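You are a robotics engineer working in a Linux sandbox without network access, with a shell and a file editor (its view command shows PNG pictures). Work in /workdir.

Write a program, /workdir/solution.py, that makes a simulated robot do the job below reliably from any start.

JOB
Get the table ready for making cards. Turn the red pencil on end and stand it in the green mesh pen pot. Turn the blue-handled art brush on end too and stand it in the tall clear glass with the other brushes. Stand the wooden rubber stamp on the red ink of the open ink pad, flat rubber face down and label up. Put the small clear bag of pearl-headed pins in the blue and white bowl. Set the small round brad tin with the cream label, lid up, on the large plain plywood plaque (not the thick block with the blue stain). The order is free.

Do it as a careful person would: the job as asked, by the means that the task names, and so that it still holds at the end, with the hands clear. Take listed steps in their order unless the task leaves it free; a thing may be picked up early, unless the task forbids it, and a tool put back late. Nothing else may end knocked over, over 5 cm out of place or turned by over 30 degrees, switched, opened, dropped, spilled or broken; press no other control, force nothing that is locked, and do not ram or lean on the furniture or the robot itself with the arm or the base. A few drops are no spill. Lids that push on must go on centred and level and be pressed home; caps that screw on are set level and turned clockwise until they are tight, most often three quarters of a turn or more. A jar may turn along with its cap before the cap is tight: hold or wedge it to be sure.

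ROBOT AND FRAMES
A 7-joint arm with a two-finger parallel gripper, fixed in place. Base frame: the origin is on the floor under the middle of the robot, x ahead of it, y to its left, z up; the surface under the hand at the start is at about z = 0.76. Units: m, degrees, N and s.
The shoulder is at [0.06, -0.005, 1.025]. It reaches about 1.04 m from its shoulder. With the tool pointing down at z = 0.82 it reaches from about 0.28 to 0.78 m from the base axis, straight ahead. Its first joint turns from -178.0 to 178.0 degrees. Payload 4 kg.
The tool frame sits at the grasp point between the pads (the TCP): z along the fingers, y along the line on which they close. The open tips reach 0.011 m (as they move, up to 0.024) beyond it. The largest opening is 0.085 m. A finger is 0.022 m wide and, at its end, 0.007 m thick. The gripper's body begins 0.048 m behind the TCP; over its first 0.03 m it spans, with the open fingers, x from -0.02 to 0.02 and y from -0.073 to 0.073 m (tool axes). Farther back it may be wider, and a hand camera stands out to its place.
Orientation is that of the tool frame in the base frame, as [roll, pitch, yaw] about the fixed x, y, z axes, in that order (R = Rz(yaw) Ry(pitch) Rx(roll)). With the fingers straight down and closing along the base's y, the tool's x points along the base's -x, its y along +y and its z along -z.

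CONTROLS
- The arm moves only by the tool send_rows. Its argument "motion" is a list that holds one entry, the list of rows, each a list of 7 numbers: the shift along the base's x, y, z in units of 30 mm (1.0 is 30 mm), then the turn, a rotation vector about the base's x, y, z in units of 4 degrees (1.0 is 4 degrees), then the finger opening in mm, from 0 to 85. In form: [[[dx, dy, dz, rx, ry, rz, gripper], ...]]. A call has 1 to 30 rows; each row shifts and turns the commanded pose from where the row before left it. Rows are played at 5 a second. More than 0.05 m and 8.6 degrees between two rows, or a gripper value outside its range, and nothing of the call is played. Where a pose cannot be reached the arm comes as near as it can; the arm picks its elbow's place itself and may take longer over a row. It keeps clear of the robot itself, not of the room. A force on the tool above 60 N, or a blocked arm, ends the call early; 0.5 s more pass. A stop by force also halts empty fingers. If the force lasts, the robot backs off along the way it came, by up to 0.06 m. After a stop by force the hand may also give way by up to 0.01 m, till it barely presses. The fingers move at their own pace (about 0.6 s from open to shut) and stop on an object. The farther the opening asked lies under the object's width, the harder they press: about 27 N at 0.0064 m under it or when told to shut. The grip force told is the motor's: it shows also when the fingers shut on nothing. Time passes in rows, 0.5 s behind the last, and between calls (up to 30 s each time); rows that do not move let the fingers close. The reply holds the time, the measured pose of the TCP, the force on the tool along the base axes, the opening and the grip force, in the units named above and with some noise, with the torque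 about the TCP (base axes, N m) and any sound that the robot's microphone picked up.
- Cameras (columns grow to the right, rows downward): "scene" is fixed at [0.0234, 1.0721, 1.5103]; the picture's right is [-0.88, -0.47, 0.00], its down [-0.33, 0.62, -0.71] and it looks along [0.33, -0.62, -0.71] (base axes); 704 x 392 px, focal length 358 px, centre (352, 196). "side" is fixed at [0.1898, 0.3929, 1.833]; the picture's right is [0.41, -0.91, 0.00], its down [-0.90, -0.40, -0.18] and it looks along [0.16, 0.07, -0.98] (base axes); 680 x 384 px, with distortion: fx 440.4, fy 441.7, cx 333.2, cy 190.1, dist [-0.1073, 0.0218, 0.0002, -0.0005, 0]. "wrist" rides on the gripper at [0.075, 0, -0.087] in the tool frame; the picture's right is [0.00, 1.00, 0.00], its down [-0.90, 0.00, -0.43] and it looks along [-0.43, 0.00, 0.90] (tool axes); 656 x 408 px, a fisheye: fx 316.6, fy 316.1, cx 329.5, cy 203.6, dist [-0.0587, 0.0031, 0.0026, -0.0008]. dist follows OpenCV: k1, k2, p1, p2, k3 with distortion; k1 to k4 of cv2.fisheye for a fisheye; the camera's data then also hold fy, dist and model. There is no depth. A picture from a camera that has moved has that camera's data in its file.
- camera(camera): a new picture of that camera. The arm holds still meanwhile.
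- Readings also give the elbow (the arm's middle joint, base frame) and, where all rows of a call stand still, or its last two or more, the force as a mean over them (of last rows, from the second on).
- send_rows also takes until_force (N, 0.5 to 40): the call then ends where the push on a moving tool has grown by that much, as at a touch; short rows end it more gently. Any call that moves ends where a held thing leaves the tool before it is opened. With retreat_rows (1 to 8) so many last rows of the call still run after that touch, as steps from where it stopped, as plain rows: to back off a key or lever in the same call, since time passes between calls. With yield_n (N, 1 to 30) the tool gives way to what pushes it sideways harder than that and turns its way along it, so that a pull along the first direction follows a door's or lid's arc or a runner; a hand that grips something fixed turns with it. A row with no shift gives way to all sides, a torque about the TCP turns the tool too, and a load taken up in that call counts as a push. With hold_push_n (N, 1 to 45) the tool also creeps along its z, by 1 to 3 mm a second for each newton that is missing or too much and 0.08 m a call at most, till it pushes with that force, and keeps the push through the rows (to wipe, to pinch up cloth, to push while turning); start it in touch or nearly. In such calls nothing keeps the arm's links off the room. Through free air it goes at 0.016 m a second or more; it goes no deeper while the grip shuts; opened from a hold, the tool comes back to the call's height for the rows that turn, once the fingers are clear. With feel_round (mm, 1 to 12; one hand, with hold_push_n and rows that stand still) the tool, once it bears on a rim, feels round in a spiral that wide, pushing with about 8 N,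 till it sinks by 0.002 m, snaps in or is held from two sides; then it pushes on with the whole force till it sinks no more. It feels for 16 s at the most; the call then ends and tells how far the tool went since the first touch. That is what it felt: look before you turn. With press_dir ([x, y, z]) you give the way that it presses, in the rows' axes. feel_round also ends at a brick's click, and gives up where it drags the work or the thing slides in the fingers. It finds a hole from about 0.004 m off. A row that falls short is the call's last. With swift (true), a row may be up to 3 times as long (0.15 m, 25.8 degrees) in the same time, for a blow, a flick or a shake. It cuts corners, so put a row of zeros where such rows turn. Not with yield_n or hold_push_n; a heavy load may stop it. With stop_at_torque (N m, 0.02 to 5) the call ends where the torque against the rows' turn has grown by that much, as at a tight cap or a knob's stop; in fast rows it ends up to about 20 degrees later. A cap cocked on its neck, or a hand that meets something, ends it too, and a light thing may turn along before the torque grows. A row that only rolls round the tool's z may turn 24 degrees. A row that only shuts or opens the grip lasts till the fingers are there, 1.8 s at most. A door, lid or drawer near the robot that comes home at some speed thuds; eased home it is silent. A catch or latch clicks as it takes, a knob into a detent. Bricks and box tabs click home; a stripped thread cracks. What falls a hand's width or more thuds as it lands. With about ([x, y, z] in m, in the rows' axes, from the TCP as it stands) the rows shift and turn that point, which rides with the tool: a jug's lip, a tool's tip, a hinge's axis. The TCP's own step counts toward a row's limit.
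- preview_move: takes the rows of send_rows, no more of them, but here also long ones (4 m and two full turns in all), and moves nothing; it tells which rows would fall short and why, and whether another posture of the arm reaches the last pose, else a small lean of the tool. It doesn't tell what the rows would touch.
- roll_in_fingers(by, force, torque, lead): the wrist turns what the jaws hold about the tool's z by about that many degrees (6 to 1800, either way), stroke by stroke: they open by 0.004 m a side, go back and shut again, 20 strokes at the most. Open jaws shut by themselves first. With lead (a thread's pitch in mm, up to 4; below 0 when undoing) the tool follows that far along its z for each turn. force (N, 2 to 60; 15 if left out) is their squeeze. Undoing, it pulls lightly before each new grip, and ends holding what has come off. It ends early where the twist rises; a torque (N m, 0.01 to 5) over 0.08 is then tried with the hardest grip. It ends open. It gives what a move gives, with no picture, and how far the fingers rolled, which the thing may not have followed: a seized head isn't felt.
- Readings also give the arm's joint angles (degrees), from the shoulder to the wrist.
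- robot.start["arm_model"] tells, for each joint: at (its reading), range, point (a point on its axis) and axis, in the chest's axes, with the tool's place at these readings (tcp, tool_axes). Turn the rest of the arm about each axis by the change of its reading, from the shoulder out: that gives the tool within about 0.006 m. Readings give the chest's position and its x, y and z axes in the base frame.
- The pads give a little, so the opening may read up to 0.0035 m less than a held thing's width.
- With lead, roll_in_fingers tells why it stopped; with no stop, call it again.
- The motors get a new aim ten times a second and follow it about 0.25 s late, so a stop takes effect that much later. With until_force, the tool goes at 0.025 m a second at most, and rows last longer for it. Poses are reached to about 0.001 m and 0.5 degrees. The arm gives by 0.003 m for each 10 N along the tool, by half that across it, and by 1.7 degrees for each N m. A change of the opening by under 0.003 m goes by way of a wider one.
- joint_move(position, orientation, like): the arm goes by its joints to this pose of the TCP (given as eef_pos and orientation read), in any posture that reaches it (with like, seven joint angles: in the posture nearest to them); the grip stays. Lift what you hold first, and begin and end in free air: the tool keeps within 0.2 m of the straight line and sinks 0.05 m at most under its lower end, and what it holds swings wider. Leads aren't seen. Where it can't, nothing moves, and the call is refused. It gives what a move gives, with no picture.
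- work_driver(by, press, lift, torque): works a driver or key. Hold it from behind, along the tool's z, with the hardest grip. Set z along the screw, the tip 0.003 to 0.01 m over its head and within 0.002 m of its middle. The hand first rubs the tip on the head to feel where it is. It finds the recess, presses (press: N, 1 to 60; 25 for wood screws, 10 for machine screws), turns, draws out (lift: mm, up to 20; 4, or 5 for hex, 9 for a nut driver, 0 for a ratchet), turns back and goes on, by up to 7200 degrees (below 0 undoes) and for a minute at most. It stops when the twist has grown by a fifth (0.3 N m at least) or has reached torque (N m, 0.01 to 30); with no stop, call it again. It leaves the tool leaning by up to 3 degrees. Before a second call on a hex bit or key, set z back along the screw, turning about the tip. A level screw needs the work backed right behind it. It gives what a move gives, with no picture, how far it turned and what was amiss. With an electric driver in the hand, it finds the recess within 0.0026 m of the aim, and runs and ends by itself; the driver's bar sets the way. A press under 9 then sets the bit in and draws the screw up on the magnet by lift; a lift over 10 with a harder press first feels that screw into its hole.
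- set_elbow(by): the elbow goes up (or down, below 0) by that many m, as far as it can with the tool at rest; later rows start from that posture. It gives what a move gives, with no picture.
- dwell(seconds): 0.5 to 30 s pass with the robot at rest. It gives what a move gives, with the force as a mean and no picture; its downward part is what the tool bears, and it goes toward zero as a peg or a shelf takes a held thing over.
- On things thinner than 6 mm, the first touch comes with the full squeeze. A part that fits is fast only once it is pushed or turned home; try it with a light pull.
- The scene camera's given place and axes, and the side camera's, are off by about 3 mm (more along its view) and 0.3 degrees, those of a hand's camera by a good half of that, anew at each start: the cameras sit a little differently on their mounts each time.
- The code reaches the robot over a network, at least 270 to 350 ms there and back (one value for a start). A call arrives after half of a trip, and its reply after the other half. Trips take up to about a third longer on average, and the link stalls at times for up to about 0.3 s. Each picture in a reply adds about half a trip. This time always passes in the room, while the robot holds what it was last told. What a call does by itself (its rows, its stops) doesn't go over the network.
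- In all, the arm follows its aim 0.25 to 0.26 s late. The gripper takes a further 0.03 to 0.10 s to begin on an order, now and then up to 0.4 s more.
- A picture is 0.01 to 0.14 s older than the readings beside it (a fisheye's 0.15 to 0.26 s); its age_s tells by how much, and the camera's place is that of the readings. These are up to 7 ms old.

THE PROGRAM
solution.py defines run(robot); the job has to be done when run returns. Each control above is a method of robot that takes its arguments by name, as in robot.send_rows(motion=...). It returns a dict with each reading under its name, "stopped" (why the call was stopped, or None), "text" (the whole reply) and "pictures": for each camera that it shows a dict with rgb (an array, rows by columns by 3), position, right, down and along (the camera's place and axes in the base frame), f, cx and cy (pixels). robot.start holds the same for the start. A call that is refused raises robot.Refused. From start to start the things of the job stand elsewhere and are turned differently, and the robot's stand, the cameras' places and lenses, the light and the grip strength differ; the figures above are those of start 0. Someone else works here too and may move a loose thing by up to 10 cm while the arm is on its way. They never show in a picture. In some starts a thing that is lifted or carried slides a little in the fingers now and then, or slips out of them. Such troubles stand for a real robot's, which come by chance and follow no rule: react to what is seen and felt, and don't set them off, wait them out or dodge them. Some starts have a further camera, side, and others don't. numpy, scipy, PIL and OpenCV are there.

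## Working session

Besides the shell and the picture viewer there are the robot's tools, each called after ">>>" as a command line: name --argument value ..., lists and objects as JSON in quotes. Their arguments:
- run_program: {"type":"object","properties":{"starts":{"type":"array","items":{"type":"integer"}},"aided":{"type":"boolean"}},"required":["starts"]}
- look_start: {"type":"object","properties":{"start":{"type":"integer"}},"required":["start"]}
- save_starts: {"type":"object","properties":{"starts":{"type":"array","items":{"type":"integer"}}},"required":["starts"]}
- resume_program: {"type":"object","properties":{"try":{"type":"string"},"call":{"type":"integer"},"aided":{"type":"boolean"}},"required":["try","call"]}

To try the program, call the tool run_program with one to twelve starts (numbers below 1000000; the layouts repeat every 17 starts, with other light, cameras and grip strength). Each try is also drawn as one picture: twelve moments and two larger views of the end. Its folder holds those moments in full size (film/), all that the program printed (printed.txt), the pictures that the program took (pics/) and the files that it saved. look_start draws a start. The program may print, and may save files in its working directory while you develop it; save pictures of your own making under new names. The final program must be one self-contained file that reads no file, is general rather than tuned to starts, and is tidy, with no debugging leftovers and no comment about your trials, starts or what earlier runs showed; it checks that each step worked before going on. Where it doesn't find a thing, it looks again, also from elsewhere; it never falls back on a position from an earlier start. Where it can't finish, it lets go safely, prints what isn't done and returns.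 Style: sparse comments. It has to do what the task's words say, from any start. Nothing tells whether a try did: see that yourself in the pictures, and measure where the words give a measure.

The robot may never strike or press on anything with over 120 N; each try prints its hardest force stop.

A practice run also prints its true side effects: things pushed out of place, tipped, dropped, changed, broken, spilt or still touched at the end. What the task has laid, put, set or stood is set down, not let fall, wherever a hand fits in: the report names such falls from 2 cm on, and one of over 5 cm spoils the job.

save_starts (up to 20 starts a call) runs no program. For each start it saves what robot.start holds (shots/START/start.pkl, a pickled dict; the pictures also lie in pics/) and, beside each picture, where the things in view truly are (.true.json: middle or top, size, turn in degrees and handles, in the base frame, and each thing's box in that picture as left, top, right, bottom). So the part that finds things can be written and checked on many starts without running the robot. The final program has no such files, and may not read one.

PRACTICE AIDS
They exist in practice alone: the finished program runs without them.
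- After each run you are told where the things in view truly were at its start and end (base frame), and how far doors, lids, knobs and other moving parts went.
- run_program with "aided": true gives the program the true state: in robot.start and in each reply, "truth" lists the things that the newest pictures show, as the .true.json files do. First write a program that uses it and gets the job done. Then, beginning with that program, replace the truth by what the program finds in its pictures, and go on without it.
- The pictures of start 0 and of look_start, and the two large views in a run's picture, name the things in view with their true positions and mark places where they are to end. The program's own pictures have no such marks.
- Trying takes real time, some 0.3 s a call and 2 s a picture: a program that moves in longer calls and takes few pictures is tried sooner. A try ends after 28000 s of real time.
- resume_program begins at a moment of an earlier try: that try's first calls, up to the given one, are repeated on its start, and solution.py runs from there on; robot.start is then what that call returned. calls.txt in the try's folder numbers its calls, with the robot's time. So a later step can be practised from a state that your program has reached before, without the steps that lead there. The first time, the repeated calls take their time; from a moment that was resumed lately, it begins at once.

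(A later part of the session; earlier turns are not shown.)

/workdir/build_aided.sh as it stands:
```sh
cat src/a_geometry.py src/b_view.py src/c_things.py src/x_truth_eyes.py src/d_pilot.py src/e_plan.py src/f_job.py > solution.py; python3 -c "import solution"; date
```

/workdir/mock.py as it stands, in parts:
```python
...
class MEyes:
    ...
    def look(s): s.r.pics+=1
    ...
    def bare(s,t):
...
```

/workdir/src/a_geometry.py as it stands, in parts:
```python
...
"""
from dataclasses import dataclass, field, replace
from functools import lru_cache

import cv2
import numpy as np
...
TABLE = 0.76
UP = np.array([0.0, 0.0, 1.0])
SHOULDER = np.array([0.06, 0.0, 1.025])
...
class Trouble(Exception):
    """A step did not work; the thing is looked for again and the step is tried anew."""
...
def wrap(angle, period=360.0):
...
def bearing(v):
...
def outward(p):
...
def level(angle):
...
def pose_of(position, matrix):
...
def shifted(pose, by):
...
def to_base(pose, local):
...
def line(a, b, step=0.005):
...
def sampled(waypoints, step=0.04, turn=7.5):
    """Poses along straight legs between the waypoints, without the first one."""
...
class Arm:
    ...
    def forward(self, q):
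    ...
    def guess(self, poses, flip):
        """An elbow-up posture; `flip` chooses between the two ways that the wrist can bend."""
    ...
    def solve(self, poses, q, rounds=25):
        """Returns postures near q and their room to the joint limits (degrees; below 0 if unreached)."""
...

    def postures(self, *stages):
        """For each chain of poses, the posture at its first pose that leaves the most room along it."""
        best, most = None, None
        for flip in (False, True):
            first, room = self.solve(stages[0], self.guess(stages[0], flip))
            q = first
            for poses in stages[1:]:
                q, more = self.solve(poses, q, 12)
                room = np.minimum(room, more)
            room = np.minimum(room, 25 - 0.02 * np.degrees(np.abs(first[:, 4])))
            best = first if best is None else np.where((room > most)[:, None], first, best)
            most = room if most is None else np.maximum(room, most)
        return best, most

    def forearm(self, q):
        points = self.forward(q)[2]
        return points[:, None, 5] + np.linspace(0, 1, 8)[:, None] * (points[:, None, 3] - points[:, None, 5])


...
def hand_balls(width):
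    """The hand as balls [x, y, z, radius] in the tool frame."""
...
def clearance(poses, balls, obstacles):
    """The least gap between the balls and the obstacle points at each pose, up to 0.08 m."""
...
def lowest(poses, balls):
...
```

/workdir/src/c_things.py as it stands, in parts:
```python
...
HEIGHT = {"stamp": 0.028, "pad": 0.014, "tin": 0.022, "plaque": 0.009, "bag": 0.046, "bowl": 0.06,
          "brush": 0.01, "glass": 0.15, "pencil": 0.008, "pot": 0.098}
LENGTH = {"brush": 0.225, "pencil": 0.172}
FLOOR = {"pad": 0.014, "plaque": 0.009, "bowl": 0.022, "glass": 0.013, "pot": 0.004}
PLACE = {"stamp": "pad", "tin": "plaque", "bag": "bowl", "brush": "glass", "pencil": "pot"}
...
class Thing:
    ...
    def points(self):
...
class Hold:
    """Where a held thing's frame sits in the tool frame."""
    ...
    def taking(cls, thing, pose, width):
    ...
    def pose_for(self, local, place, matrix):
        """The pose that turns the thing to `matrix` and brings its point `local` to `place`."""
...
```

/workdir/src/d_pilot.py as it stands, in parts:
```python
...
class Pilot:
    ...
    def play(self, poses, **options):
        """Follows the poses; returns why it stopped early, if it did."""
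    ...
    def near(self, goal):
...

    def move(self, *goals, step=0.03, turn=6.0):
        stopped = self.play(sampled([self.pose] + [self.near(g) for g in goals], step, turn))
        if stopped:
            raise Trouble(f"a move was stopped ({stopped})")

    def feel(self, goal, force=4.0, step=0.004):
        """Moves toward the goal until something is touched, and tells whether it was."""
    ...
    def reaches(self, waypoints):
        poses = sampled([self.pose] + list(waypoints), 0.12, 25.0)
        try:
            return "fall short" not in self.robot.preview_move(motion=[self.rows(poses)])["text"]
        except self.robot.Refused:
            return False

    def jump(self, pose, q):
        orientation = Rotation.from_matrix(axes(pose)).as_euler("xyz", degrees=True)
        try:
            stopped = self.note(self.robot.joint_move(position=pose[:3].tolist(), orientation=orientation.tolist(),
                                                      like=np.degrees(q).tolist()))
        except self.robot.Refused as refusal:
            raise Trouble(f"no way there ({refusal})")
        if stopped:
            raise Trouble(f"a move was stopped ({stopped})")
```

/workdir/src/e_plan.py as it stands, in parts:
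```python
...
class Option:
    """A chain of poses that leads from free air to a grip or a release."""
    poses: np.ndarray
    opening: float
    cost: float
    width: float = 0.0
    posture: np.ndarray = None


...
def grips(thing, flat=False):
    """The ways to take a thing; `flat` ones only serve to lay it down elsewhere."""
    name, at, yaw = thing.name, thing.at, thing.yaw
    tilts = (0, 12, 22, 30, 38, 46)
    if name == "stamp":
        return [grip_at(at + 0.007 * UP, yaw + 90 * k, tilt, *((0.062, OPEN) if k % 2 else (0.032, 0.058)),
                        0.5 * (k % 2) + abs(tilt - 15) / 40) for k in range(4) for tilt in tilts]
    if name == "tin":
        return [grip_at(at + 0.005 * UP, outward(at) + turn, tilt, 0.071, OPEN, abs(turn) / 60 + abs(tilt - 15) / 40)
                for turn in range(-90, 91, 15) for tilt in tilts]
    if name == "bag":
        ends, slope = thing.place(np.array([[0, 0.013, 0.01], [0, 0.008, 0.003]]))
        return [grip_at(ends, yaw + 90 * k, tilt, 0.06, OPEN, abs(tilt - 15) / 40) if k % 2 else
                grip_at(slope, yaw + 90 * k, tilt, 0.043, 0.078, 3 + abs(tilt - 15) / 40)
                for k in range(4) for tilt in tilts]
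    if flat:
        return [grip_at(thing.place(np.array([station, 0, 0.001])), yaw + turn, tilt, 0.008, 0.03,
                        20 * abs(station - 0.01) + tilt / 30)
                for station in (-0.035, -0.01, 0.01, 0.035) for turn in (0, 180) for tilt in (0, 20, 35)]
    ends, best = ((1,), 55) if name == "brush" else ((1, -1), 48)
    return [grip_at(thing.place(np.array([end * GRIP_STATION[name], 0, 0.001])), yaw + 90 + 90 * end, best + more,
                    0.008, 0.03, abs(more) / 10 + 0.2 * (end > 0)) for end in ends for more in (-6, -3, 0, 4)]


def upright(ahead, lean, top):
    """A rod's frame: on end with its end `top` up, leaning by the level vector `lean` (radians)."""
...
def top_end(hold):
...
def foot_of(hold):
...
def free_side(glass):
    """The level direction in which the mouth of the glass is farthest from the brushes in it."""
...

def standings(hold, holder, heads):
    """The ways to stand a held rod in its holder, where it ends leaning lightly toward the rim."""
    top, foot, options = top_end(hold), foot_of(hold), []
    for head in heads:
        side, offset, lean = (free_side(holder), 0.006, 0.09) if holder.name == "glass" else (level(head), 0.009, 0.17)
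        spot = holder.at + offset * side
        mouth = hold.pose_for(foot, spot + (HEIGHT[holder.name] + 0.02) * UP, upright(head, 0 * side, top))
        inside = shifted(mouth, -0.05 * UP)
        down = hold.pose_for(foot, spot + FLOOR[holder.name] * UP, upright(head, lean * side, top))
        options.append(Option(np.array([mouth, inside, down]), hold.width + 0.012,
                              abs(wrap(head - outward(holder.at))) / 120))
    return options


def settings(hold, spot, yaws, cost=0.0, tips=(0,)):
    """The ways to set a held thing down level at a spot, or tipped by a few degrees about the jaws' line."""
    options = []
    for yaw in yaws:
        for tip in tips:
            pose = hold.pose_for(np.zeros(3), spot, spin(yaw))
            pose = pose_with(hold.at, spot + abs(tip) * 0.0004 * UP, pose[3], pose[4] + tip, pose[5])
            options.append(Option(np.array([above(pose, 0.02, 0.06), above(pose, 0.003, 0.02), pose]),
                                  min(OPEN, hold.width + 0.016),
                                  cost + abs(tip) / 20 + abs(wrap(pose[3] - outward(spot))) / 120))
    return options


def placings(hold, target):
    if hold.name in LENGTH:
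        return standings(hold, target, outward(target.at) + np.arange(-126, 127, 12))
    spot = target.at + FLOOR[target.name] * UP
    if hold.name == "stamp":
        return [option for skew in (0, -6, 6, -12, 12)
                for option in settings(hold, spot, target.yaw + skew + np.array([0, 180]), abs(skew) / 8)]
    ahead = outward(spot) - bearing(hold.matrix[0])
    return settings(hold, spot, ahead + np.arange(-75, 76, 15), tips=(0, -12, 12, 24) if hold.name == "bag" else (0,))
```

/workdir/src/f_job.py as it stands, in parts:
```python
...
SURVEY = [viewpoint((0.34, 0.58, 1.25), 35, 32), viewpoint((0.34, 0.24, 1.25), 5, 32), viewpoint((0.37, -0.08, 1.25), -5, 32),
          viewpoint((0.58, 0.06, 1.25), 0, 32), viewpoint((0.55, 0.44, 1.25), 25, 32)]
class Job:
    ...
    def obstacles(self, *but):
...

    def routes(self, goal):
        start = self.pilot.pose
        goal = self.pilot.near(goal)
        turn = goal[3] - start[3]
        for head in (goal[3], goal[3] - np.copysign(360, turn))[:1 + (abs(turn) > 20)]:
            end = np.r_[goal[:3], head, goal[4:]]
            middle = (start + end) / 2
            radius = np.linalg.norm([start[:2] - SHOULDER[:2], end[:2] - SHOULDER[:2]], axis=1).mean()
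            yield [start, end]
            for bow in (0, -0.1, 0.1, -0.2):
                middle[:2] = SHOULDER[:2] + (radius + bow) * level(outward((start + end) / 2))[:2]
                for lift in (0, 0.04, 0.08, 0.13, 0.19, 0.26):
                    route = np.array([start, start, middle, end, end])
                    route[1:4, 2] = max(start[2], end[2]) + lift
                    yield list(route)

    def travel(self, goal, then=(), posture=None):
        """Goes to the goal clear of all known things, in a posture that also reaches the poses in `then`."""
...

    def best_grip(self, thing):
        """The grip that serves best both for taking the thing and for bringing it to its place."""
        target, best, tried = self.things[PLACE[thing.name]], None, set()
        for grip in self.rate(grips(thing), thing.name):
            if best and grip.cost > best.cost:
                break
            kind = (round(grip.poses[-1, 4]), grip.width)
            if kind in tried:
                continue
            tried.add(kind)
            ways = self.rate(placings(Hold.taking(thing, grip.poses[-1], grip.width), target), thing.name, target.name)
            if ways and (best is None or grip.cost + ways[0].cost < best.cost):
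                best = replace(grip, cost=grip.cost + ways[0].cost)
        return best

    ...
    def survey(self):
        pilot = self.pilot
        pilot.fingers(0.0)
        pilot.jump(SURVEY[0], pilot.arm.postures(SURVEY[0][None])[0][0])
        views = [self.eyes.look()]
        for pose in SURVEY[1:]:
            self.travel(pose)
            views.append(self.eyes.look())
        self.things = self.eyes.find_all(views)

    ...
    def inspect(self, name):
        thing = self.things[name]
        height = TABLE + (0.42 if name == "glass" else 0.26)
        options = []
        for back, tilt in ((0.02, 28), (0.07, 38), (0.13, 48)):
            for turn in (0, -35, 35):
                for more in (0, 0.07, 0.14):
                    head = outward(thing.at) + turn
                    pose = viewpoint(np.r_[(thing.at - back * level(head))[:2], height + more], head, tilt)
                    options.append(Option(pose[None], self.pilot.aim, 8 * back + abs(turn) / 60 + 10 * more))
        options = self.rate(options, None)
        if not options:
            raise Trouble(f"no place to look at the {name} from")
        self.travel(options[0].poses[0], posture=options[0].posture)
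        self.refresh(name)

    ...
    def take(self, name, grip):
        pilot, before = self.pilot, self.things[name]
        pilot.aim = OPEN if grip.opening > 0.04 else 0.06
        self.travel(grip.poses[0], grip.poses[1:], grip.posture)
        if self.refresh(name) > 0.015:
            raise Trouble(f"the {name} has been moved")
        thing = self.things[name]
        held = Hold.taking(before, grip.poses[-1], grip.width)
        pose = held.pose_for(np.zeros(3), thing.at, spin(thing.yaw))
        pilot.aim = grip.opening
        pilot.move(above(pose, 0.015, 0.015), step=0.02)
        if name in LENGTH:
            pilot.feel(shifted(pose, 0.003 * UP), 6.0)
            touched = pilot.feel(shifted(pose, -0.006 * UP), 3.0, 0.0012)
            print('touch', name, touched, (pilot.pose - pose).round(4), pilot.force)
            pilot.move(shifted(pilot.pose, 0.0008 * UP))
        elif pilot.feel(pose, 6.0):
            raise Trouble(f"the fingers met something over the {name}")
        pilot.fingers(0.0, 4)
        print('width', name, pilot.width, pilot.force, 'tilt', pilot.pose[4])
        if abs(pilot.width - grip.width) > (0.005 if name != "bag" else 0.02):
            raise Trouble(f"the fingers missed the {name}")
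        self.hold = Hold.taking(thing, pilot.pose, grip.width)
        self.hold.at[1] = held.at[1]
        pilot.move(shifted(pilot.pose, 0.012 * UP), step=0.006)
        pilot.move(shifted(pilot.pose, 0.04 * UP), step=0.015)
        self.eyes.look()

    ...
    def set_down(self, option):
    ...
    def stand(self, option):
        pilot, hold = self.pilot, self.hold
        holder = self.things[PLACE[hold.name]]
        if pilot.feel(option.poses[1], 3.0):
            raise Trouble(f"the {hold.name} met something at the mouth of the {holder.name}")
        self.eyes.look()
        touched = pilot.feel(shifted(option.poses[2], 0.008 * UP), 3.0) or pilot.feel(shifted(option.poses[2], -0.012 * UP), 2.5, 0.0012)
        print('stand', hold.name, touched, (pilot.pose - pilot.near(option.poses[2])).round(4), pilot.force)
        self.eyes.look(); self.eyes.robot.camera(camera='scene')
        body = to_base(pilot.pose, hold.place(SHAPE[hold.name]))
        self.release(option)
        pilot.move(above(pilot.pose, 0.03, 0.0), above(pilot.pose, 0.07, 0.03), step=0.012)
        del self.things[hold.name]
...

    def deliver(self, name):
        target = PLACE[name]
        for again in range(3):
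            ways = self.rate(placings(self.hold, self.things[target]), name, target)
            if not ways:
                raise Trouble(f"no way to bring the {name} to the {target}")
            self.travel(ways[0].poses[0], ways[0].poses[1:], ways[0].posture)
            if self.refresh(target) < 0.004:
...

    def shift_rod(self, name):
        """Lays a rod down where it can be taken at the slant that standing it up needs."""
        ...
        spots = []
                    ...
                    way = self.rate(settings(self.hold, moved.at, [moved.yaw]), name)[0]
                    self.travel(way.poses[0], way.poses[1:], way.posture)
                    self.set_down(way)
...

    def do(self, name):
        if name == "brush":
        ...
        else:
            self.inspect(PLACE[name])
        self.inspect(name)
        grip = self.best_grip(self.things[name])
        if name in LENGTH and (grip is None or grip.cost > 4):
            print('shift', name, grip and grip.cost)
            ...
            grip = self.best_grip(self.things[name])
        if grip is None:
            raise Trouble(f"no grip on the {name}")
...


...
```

```bash
cd /workdir && python3 - <<'E'
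s=open('src/a_geometry.py').read()
a=s.index('    def postures(self'); b=s.index('    def forearm')
s=s[:a]+'''    def follow(self, stages, flip):
        """For each chain of poses: the postures at its two ends, and the least room along it."""
        first, room = self.solve(stages[0], self.guess(stages[0], flip))
        last = first
        for poses in stages[1:]:
            last, more = self.solve(poses, last, 12)
            room = np.minimum(room, more)
        return first, last, np.minimum(room, 25 - 0.02 * np.degrees(np.abs(first[:, 4])))

    def postures(self, stages):
        """As follow, with the wrist bent the way that leaves more room."""
        one, other = self.follow(stages, False), self.follow(stages, True)
        better = other[2] > one[2]
        return [np.where(better, b.T, a.T).T for a, b in zip(one, other)]

'''+s[b:]
open('src/a_geometry.py','w').write(s)

s=open('src/e_plan.py').read()
s=s.replace("    posture: np.ndarray = None\n","").replace("tilts = (0, 12, 22, 30, 38, 46)","tilts = (0, 8, 15, 22, 30, 38, 46)")
a=s.index('def standings'); b=s.index('def settings')
s=s[:a]+'''def standings(hold, holder):
    """The ways to stand a held rod in its holder, where it ends leaning lightly toward the rim."""
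    top, foot, options = top_end(hold), foot_of(hold), []
    glass = holder.name == "glass"
    free = free_side(holder)
    for turn in range(-126, 127, 12):
        ahead = outward(holder.at) + turn
        side, offset, lean = (free, 0.006, 0.09) if glass else (level(ahead), 0.009, 0.17)
        spot = holder.at + offset * side
        mouth = hold.pose_for(foot, spot + (HEIGHT[holder.name] + 0.02) * UP, upright(ahead, 0 * side, top))
        down = hold.pose_for(foot, spot + FLOOR[holder.name] * UP, upright(ahead, lean * side, top))
        entries = [0.1 * UP, *(0.05 * level(ahead + np.array([180, 90, -90])))] if glass else [0.01 * UP]
        for entry in entries:
            porch = shifted(mouth, entry)
            gate = shifted(porch, -(0.06 if glass else 0.04) * level(ahead))
            options.append(Option(np.array([gate, porch, mouth, shifted(mouth, -0.05 * UP), down]),
                                  hold.width + 0.012, abs(turn) / 120 + 3 * entry[2]))
    return options


'''+s[b:]
s=s.replace("standings(hold, target, outward(target.at) + np.arange(-126, 127, 12))","standings(hold, target)")
open('src/e_plan.py','w').write(s)

s=open('src/f_job.py').read()
a=s.index('    def routes(self'); b=s.index('    def best_grip')
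s=s[:a]+'''    def travel(self, goal, then=()):
        """Goes to the goal clear of all known things, in a posture that also reaches the poses in `then`."""
        pilot, hold = self.pilot, self.hold
        balls = np.vstack([hand_balls(hold.width), hold.balls()]) if hold else hand_balls(pilot.aim)
        room = Room(balls, self.obstacles(hold and hold.name))
        asked = Counter()
        for route in room.routes(pilot.pose, pilot.near(goal)):
            way = round(route[-1][3])
            if asked[way] == 3 or pilot.arm.postures([np.array(route)])[2].min() < 0:
                continue
            asked[way] += 1
            if pilot.reaches(route[1:] + [np.r_[p[:3], way + wrap(p[3] - way), p[4:]] for p in then]):
                return pilot.follow(sampled(route, *((0.03, 6.0) if hold else (0.045, 8.0))))
        for leave, arrive, posture in islice(room.swings(pilot.arm, pilot.pose, pilot.q, goal, then), 4):
            pilot.move(leave, step=0.04)
            if pilot.jump(arrive, posture):
                return pilot.move(goal, step=0.04)
        raise Trouble("no clear way there")

    def rate(self, options, name, target=None, hold=None):
        """Keeps the options that are in reach and leave the hand room, the best first."""
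        arm = self.pilot.arm
        _, postures, rooms = arm.postures(np.swapaxes([option.poses for option in options], 0, 1))
        others = self.obstacles(name, target)
        own = cKDTree(self.things[target].points()) if target in ("bowl", "glass", "pot") else None
        far = max(thing.at[0] for thing in self.things.values())
        kept = []
        for option, room, forearm in zip(options, rooms, arm.forearm(postures)):
            if room < 3:
                continue
            balls = hand_balls(option.opening)
            gap = min(clearance(option.poses, balls, others).min(), others.query(forearm)[0].min() - 0.06)
            close = clearance(sampled(option.poses, 0.03), balls, own).min() if own else 1.0
            if name in LENGTH and hold:
                way_in = sampled(option.poses[:3], 0.01)
                gap = min(gap, clearance(way_in, hold.balls(), own).min(), clearance(option.poses[:1], hold.balls(), others)[0])
            if gap < 0.003 or close < -0.006:
                continue
            beyond = max(0, to_base(option.poses[-1], balls[:, :3])[:, 0].max() - far)
            cost = max(0, 15 - room) / 6 + 100 * max(0, 0.025 - gap) + 200 * max(0, 0.015 - close) + 10 * beyond
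            kept.append(replace(option, cost=option.cost + cost))
        return sorted(kept, key=lambda option: option.cost)

    def ways_to_place(self, hold):
        target = self.things[PLACE[hold.name]]
        return self.rate(placings(hold, target), hold.name, target.name, hold)

'''+s[b:]
s=s.replace("target, best, tried = self.things[PLACE[thing.name]], None, set()","best, tried = None, set()")
s=s.replace("self.rate(placings(Hold.taking(thing, grip.poses[-1], grip.width), target), thing.name, target.name)","self.ways_to_place(Hold.taking(thing, grip.poses[-1], grip.width))")
s=s.replace("self.rate(placings(self.hold, self.things[target]), name, target)","self.ways_to_place(self.hold)")
s=s.replace(", posture=options[0].posture","").replace(", grip.posture)",")").replace(", ways[0].posture)",")").replace(", way.posture)",")")
s=s.replace("pilot.arm.postures(SURVEY[0][None])[0][0]","pilot.arm.postures([SURVEY[0][None]])[0][0]")
s=s.replace('''        if pilot.feel(option.poses[1], 3.0):''','''        pilot.move(*option.poses[1:3], step=0.015)
        self.eyes.look()
        if pilot.feel(option.poses[3], 3.0):''').replace('''shifted(option.poses[2], 0.008 * UP), 3.0) or pilot.feel(shifted(option.poses[2], -0.012 * UP), 2.5''','''shifted(option.poses[4], 0.008 * UP), 3.0) or pilot.feel(shifted(option.poses[4], -0.012 * UP), 2.5''').replace("print('stand', hold.name, touched, (pilot.pose - pilot.near(option.poses[2]))","print('stand', hold.name, touched, (pilot.pose - pilot.near(option.poses[4]))")
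s=s.replace('''        else:
            self.inspect(PLACE[name])
''','')
s=s.replace('if name in LENGTH and (grip is None or grip.cost > 4):','if grip is None or grip.cost > (6 if name == "bag" else 4):')
a=s.index('    def shift_rod'); b=s.index('    def do(self')
s=s[:a]+'''    def shift(self, name, limit):
        """Lays a thing down on a free spot where a better grip than `limit` can be had."""
        thing, others = self.things[name], self.obstacles(name)
        spots = []
        for dx, dy in product(np.arange(-0.24, 0.25, 0.06), repeat=2):
            for turn in range(-180, 180, 30):
                moved = replace(thing, at=thing.at + [dx, dy, 0], yaw=thing.yaw + turn)
                if self.eyes.bare(moved) and others.query(moved.points())[0].min() > 0.03:
                    spots.append((4 * np.hypot(dx, dy) + abs(turn) / 200, moved))
        firsts = self.rate(grips(thing, flat=True), name)[:4]
        for _, moved in sorted(spots, key=lambda spot: spot[0])[:150]:
            good = [grip for grip in self.rate(grips(moved), name) if grip.cost < 0.8]
            if not good:
                continue
            for first in firsts:
                ways = self.rate(settings(Hold.taking(thing, first.poses[-1], first.width), moved.at, [moved.yaw]), name)
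                second = ways and ways[0].cost < 2.5 and self.best_grip(moved)
                if second and second.cost < limit:
                    self.take(name, first)
                    way = settings(self.hold, moved.at, [moved.yaw])[0]
                    self.travel(way.poses[0], way.poses[1:])
                    self.set_down(way)
                    return True
        return False

'''+s[b:]
a=s.index('        if grip is None or grip.cost > (6'); b=s.index("        if grip is None:")
s=s[:a]+'''        fair = 5.5 if name == "bag" else 4.0
        if (grip is None or grip.cost > fair) and self.shift(name, grip.cost - 1 if grip else np.inf):
            print('shift', name, grip and grip.cost)
            self.inspect(name)
            grip = self.best_grip(self.things[name])
'''+s[b:]
open('src/f_job.py','w').write(s)

s=open('src/a_geometry.py').read()
s=s.replace('from dataclasses','from collections import Counter\nfrom dataclasses').replace('import lru_cache\n','import lru_cache\nfrom itertools import islice, product\n')
s+='''

class Room:
    """Finds ways for the hand, with what it holds, between the things on the table."""

    def __init__(self, balls, obstacles):
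        self.balls, self.obstacles = balls, obstacles

    def crowding(self, waypoints, least, floor):
        """How closely a way passes by things, or None if it comes nearer than `least` or under `floor`."""
        poses = sampled(waypoints, 0.025, 8.0)
        if lowest(poses, self.balls).min() < floor:
            return None
        gaps = clearance(poses, self.balls, self.obstacles)
        return np.maximum(0.06 - gaps, 0).sum() if gaps.min() >= least else None

    def gate(self, pose, height, inward):
        """The pose raised to a height and drawn toward the robot, if the way there is free."""
        gate = shifted(pose, max(0, height - pose[2]) * UP - inward * level(outward(pose)))
        gap = clearance(pose[None], self.balls, self.obstacles)[0]
        least = min(0.025, gap - 0.002) if inward else min(0.005, gap - 0.004)
        return None if self.crowding([pose, gate], least, 0) is None else gate

    def routes(self, start, goal):
        """Free ways of straight legs, the shortest first."""
        ends = np.array([start, goal])
        turn = goal[3] - start[3]
        rounds = [0, -np.copysign(360, turn)][:1 + (abs(turn) > 20)]
        least = min(0.03, clearance(ends, self.balls, self.obstacles).min()) - 0.004
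        floor = min(TABLE + 0.035, lowest(ends, self.balls).min()) - 0.004
        crowding = self.crowding(ends, least, floor)
        found = [] if crowding is None else [(len(sampled(ends)) + 40 * crowding, list(ends))]
        across = level(bearing(goal - start) + 90)
        radius = np.linalg.norm(ends[:, :2] - SHOULDER[:2], axis=1).mean()
        for lift, inward in product((0, 0.04, 0.08, 0.13, 0.19, 0.26), (0, 0.1)):
            height = max(start[2], goal[2]) + lift
            leave, arrive = self.gate(start, height, inward), self.gate(goal, height, inward)
            if leave is None or arrive is None:
                continue
            for more, bow in product(rounds, (0, -0.1, 0.1)):
                extra = np.array([0, 0, 0, more, 0, 0])
                middle = (leave + arrive + extra) / 2
                middle[:2] = SHOULDER[:2] + ((radius - inward) * level(outward(middle)) + bow * across)[:2]
                route = [start, leave, middle, arrive + extra, goal + extra]
                crowding = self.crowding(route[1:4], 0.025, TABLE + 0.03)
                if crowding is not None:
                    found.append((len(sampled(route)) + 40 * crowding, route))
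        return [route for _, route in sorted(found, key=lambda item: item[0])]

    def swings(self, arm, start, q, goal, then):
        """Free ways that change the arm's posture high over the table: where to leave, where and how to arrive."""
        def gates(pose, posture):
            poses = [self.gate(pose, height, inward) for height in (1.0, 1.08, 1.16, 1.24) for inward in (0, 0.1, 0.2)]
            poses = np.unique([p for p in poses if p is not None] + [pose], axis=0)
            postures, fits = np.tile(posture, (len(poses), 1)), True
            for part in (0.25, 0.5, 0.75, 1.0):
                postures, room = arm.solve(pose + part * (poses - pose), postures, 10)
                fits = fits & (room > 2)
            return list(zip(poses[fits], postures[fits]))

        chains = [arm.follow([np.array([p]) for p in (goal, *then)], flip) for flip in (False, True)]
        most = max(room[0] for _, _, room in chains)
        arrivals = [gate for first, _, room in chains if room[0] >= max(0, min(most, 10)) for gate in gates(goal, first[0])]
        pairs = sorted(product(gates(start, q), arrivals), key=lambda pair: np.abs(pair[0][1] - pair[1][1]).max()
                       + 3 * np.linalg.norm(pair[0][0] - start) + 3 * np.linalg.norm(pair[1][0] - goal))
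        for (leave, q_leave), (arrive, q_arrive) in pairs:
            position, matrix, _, _ = arm.forward(np.linspace(q_leave, q_arrive, 30))
            stray = cKDTree(line(leave[:3], arrive[:3])).query(position)[0].max()
            if stray > 0.17 or position[:, 2].min() < min(leave[2], arrive[2]) - 0.04:
                continue
            poses = np.array([pose_of(p, m) for p, m in zip(position, matrix)])
            if lowest(poses, self.balls).min() > TABLE + 0.14 and clearance(poses, self.balls, self.obstacles).min() > 0.06:
                yield leave, arrive, q_arrive
'''
open('src/a_geometry.py','w').write(s)

s=open('src/d_pilot.py').read()
s=s.replace('''    def move(self, *goals, step=0.03, turn=6.0):
        stopped = self.play(sampled([self.pose] + [self.near(g) for g in goals], step, turn))
        if stopped:
            raise Trouble(f"a move was stopped ({stopped})")
''','''    def follow(self, poses):
        stopped = self.play(poses)
        if stopped:
            raise Trouble(f"a move was stopped ({stopped})")

    def move(self, *goals, step=0.03, turn=6.0):
        self.follow(sampled([self.pose] + [self.near(goal) for goal in goals], step, turn))
''').replace('''        except self.robot.Refused as refusal:
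            raise Trouble(f"no way there ({refusal})")
        if stopped:
            raise Trouble(f"a move was stopped ({stopped})")
''','''        except self.robot.Refused:
            return False
        if stopped:
            raise Trouble(f"a move was stopped ({stopped})")
        return True
''')
open('src/d_pilot.py','w').write(s)
E
export OMP_NUM_THREADS=1 OPENBLAS_NUM_THREADS=1; time python3 mock.py 0 34
```

```text
1 t=234 calls=99 prev=34 pics=42 jumps=1 cpu=11 ['brush'] ['st1.12', 'ti0.0', 'ba2.3', 'br0.86', 'pe2.41'] []
0 t=227 calls=99 prev=31 pics=42 jumps=1 cpu=13 ['brush'] ['st0.69', 'ti0.3', 'ba3.95', 'br4.45', 'pe0.71'] []
2 t=197 calls=85 prev=33 pics=39 jumps=2 cpu=9 [] ['st0.5', 'ti0.34', 'ba1.98', 'br0.91', 'pe0.08'] []
3 t=227 calls=99 prev=30 pics=42 jumps=1 cpu=10 ['brush'] ['st0.55', 'ti0.0', 'ba1.97', 'br1.18', 'pe0.08'] []
4 t=233 calls=99 prev=31 pics=42 jumps=1 cpu=11 ['brush'] ['st2.87', 'ti0.0', 'ba2.41', 'br1.0', 'pe1.75'] []
5 t=228 calls=100 prev=27 pics=42 jumps=2 cpu=12 ['brush'] ['st1.2', 'ti0.45', 'ba2.56', 'br1.55', 'pe0.28'] []
6 t=187 calls=84 prev=33 pics=35 jumps=1 cpu=9 ['brush'] ['st0.57', 'ti0.0', 'ba4.59', 'br1.16', 'pe0.28'] ['pencil: no clear way there']
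7 t=197 calls=84 prev=27 pics=39 jumps=1 cpu=7 [] ['st0.67', 'ti0.18', 'ba2.57', 'br0.88', 'pe0.28'] []
9 t=223 calls=98 prev=30 pics=42 jumps=1 cpu=9 ['brush'] ['st1.24', 'ti0.18', 'ba2.29', 'br0.85', 'pe0.08'] []
10 t=254 calls=114 prev=33 pics=45 jumps=1 cpu=11 ['brush', 'pencil'] ['st1.27', 'ti0.1', 'ba2.33', 'br0.86', 'pe0.28'] []
11 t=227 calls=98 prev=32 pics=42 jumps=1 cpu=9 ['pencil'] ['st1.14', 'ti0.18', 'ba4.41', 'br1.17', 'pe0.58'] []
12 t=212 calls=97 prev=27 pics=42 jumps=1 cpu=10 ['brush'] ['st0.76', 'ti0.12', 'ba1.88', 'br1.14', 'pe0.08'] []
13 t=202 calls=85 prev=27 pics=39 jumps=1 cpu=9 [] ['st0.91', 'ti0.0', 'ba2.33', 'br3.84', 'pe1.0'] []
14 t=193 calls=88 prev=42 pics=35 jumps=3 cpu=10 ['brush'] ['st1.18', 'ti0.0', 'ba2.5', 'br1.19', 'pe0.28'] ['pencil: no clear way there']
15 t=266 calls=114 prev=34 pics=45 jumps=1 cpu=10 ['brush', 'pencil'] ['st3.51', 'ti0.0', 'ba1.98', 'br4.29', 'pe0.28'] []
16 t=187 calls=85 prev=27 pics=35 jumps=1 cpu=8 ['brush'] ['st2.14', 'ti0.0', 'ba1.98', 'br2.31', 'pe0.08'] ['brush: the arm fell short']
8 t=163 calls=70 prev=29 pics=32 jumps=1 cpu=84 [] ['st1.3', 'ti0.0', 'ba2.73', 'br4.58', 'pe0.21'] ['pencil: no clear way there']
17 t=206 calls=89 prev=30 pics=38 jumps=1 cpu=13 ['brush'] ['st1.64', 'ti0.22', 'br1.26', 'pe0.08'] ['bag: no grip on the bag']
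18 t=234 calls=101 prev=37 pics=42 jumps=2 cpu=11 ['brush'] ['st1.68', 'ti0.0', 'ba2.48', 'br1.35', 'pe0.08'] []
19 t=225 calls=100 prev=32 pics=42 jumps=2 cpu=10 ['pencil'] ['st0.87', 'ti0.2', 'ba2.91', 'br0.89', 'pe0.08'] []
20 t=223 calls=99 prev=35 pics=42 jumps=2 cpu=10 ['brush'] ['st1.06', 'ti0.0', 'ba1.97', 'br1.02', 'pe0.08'] []
21 t=234 calls=101 prev=36 pics=42 jumps=2 cpu=9 ['brush'] ['st1.7', 'ti0.0', 'ba1.98', 'br1.26', 'pe0.08'] []
22 t=194 calls=83 prev=24 pics=39 jumps=1 cpu=8 [] ['st1.6', 'ti0.34', 'ba2.85', 'br0.9', 'pe0.08'] []
23 t=196 calls=84 prev=32 pics=39 jumps=2 cpu=8 [] ['st1.06', 'ti0.0', 'ba2.37', 'br1.23', 'pe0.35'] []
24 t=200 calls=84 prev=27 pics=39 jumps=1 cpu=7 [] ['st1.2', 'ti0.18', 'ba2.56', 'br2.34', 'pe0.85'] []
25 t=225 calls=96 prev=32 pics=42 jumps=1 cpu=9 ['bag'] ['st1.22', 'ti0.0', 'ba1.97', 'br0.88', 'pe0.08'] []
27 t=196 calls=84 prev=27 pics=39 jumps=1 cpu=8 [] ['st2.0', 'ti0.1', 'ba3.57', 'br0.94', 'pe2.04'] []
26 t=166 calls=73 prev=22 pics=35 jumps=1 cpu=16 [] ['st2.0', 'ba2.92', 'br1.06', 'pe1.42'] ['tin: no grip on the tin']
28 t=196 calls=84 prev=29 pics=39 jumps=1 cpu=7 [] ['st0.64', 'ti0.18', 'ba2.48', 'br1.74', 'pe0.08'] []
29 t=191 calls=84 prev=29 pics=39 jumps=2 cpu=8 [] ['st2.4', 'ti0.0', 'ba1.87', 'br1.08', 'pe0.08'] []
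30 t=228 calls=98 prev=30 pics=42 jumps=1 cpu=10 ['brush'] ['st0.66', 'ti0.0', 'ba2.94', 'br0.96', 'pe1.0'] []
31 t=196 calls=83 prev=26 pics=39 jumps=1 cpu=8 [] ['st0.44', 'ti0.0', 'ba4.56', 'br0.86', 'pe0.28'] []
33 t=190 calls=83 prev=25 pics=39 jumps=1 cpu=6 [] ['st0.52', 'ti0.0', 'ba2.57', 'br0.9', 'pe0.36'] []
32 t=264 calls=112 prev=33 pics=45 jumps=1 cpu=10 ['stamp', 'brush'] ['st0.7', 'ti0.18', 'ba1.97', 'br1.45', 'pe0.08'] []
real	3m21.703s
user	6m37.516s
sys	0m0.327s
```

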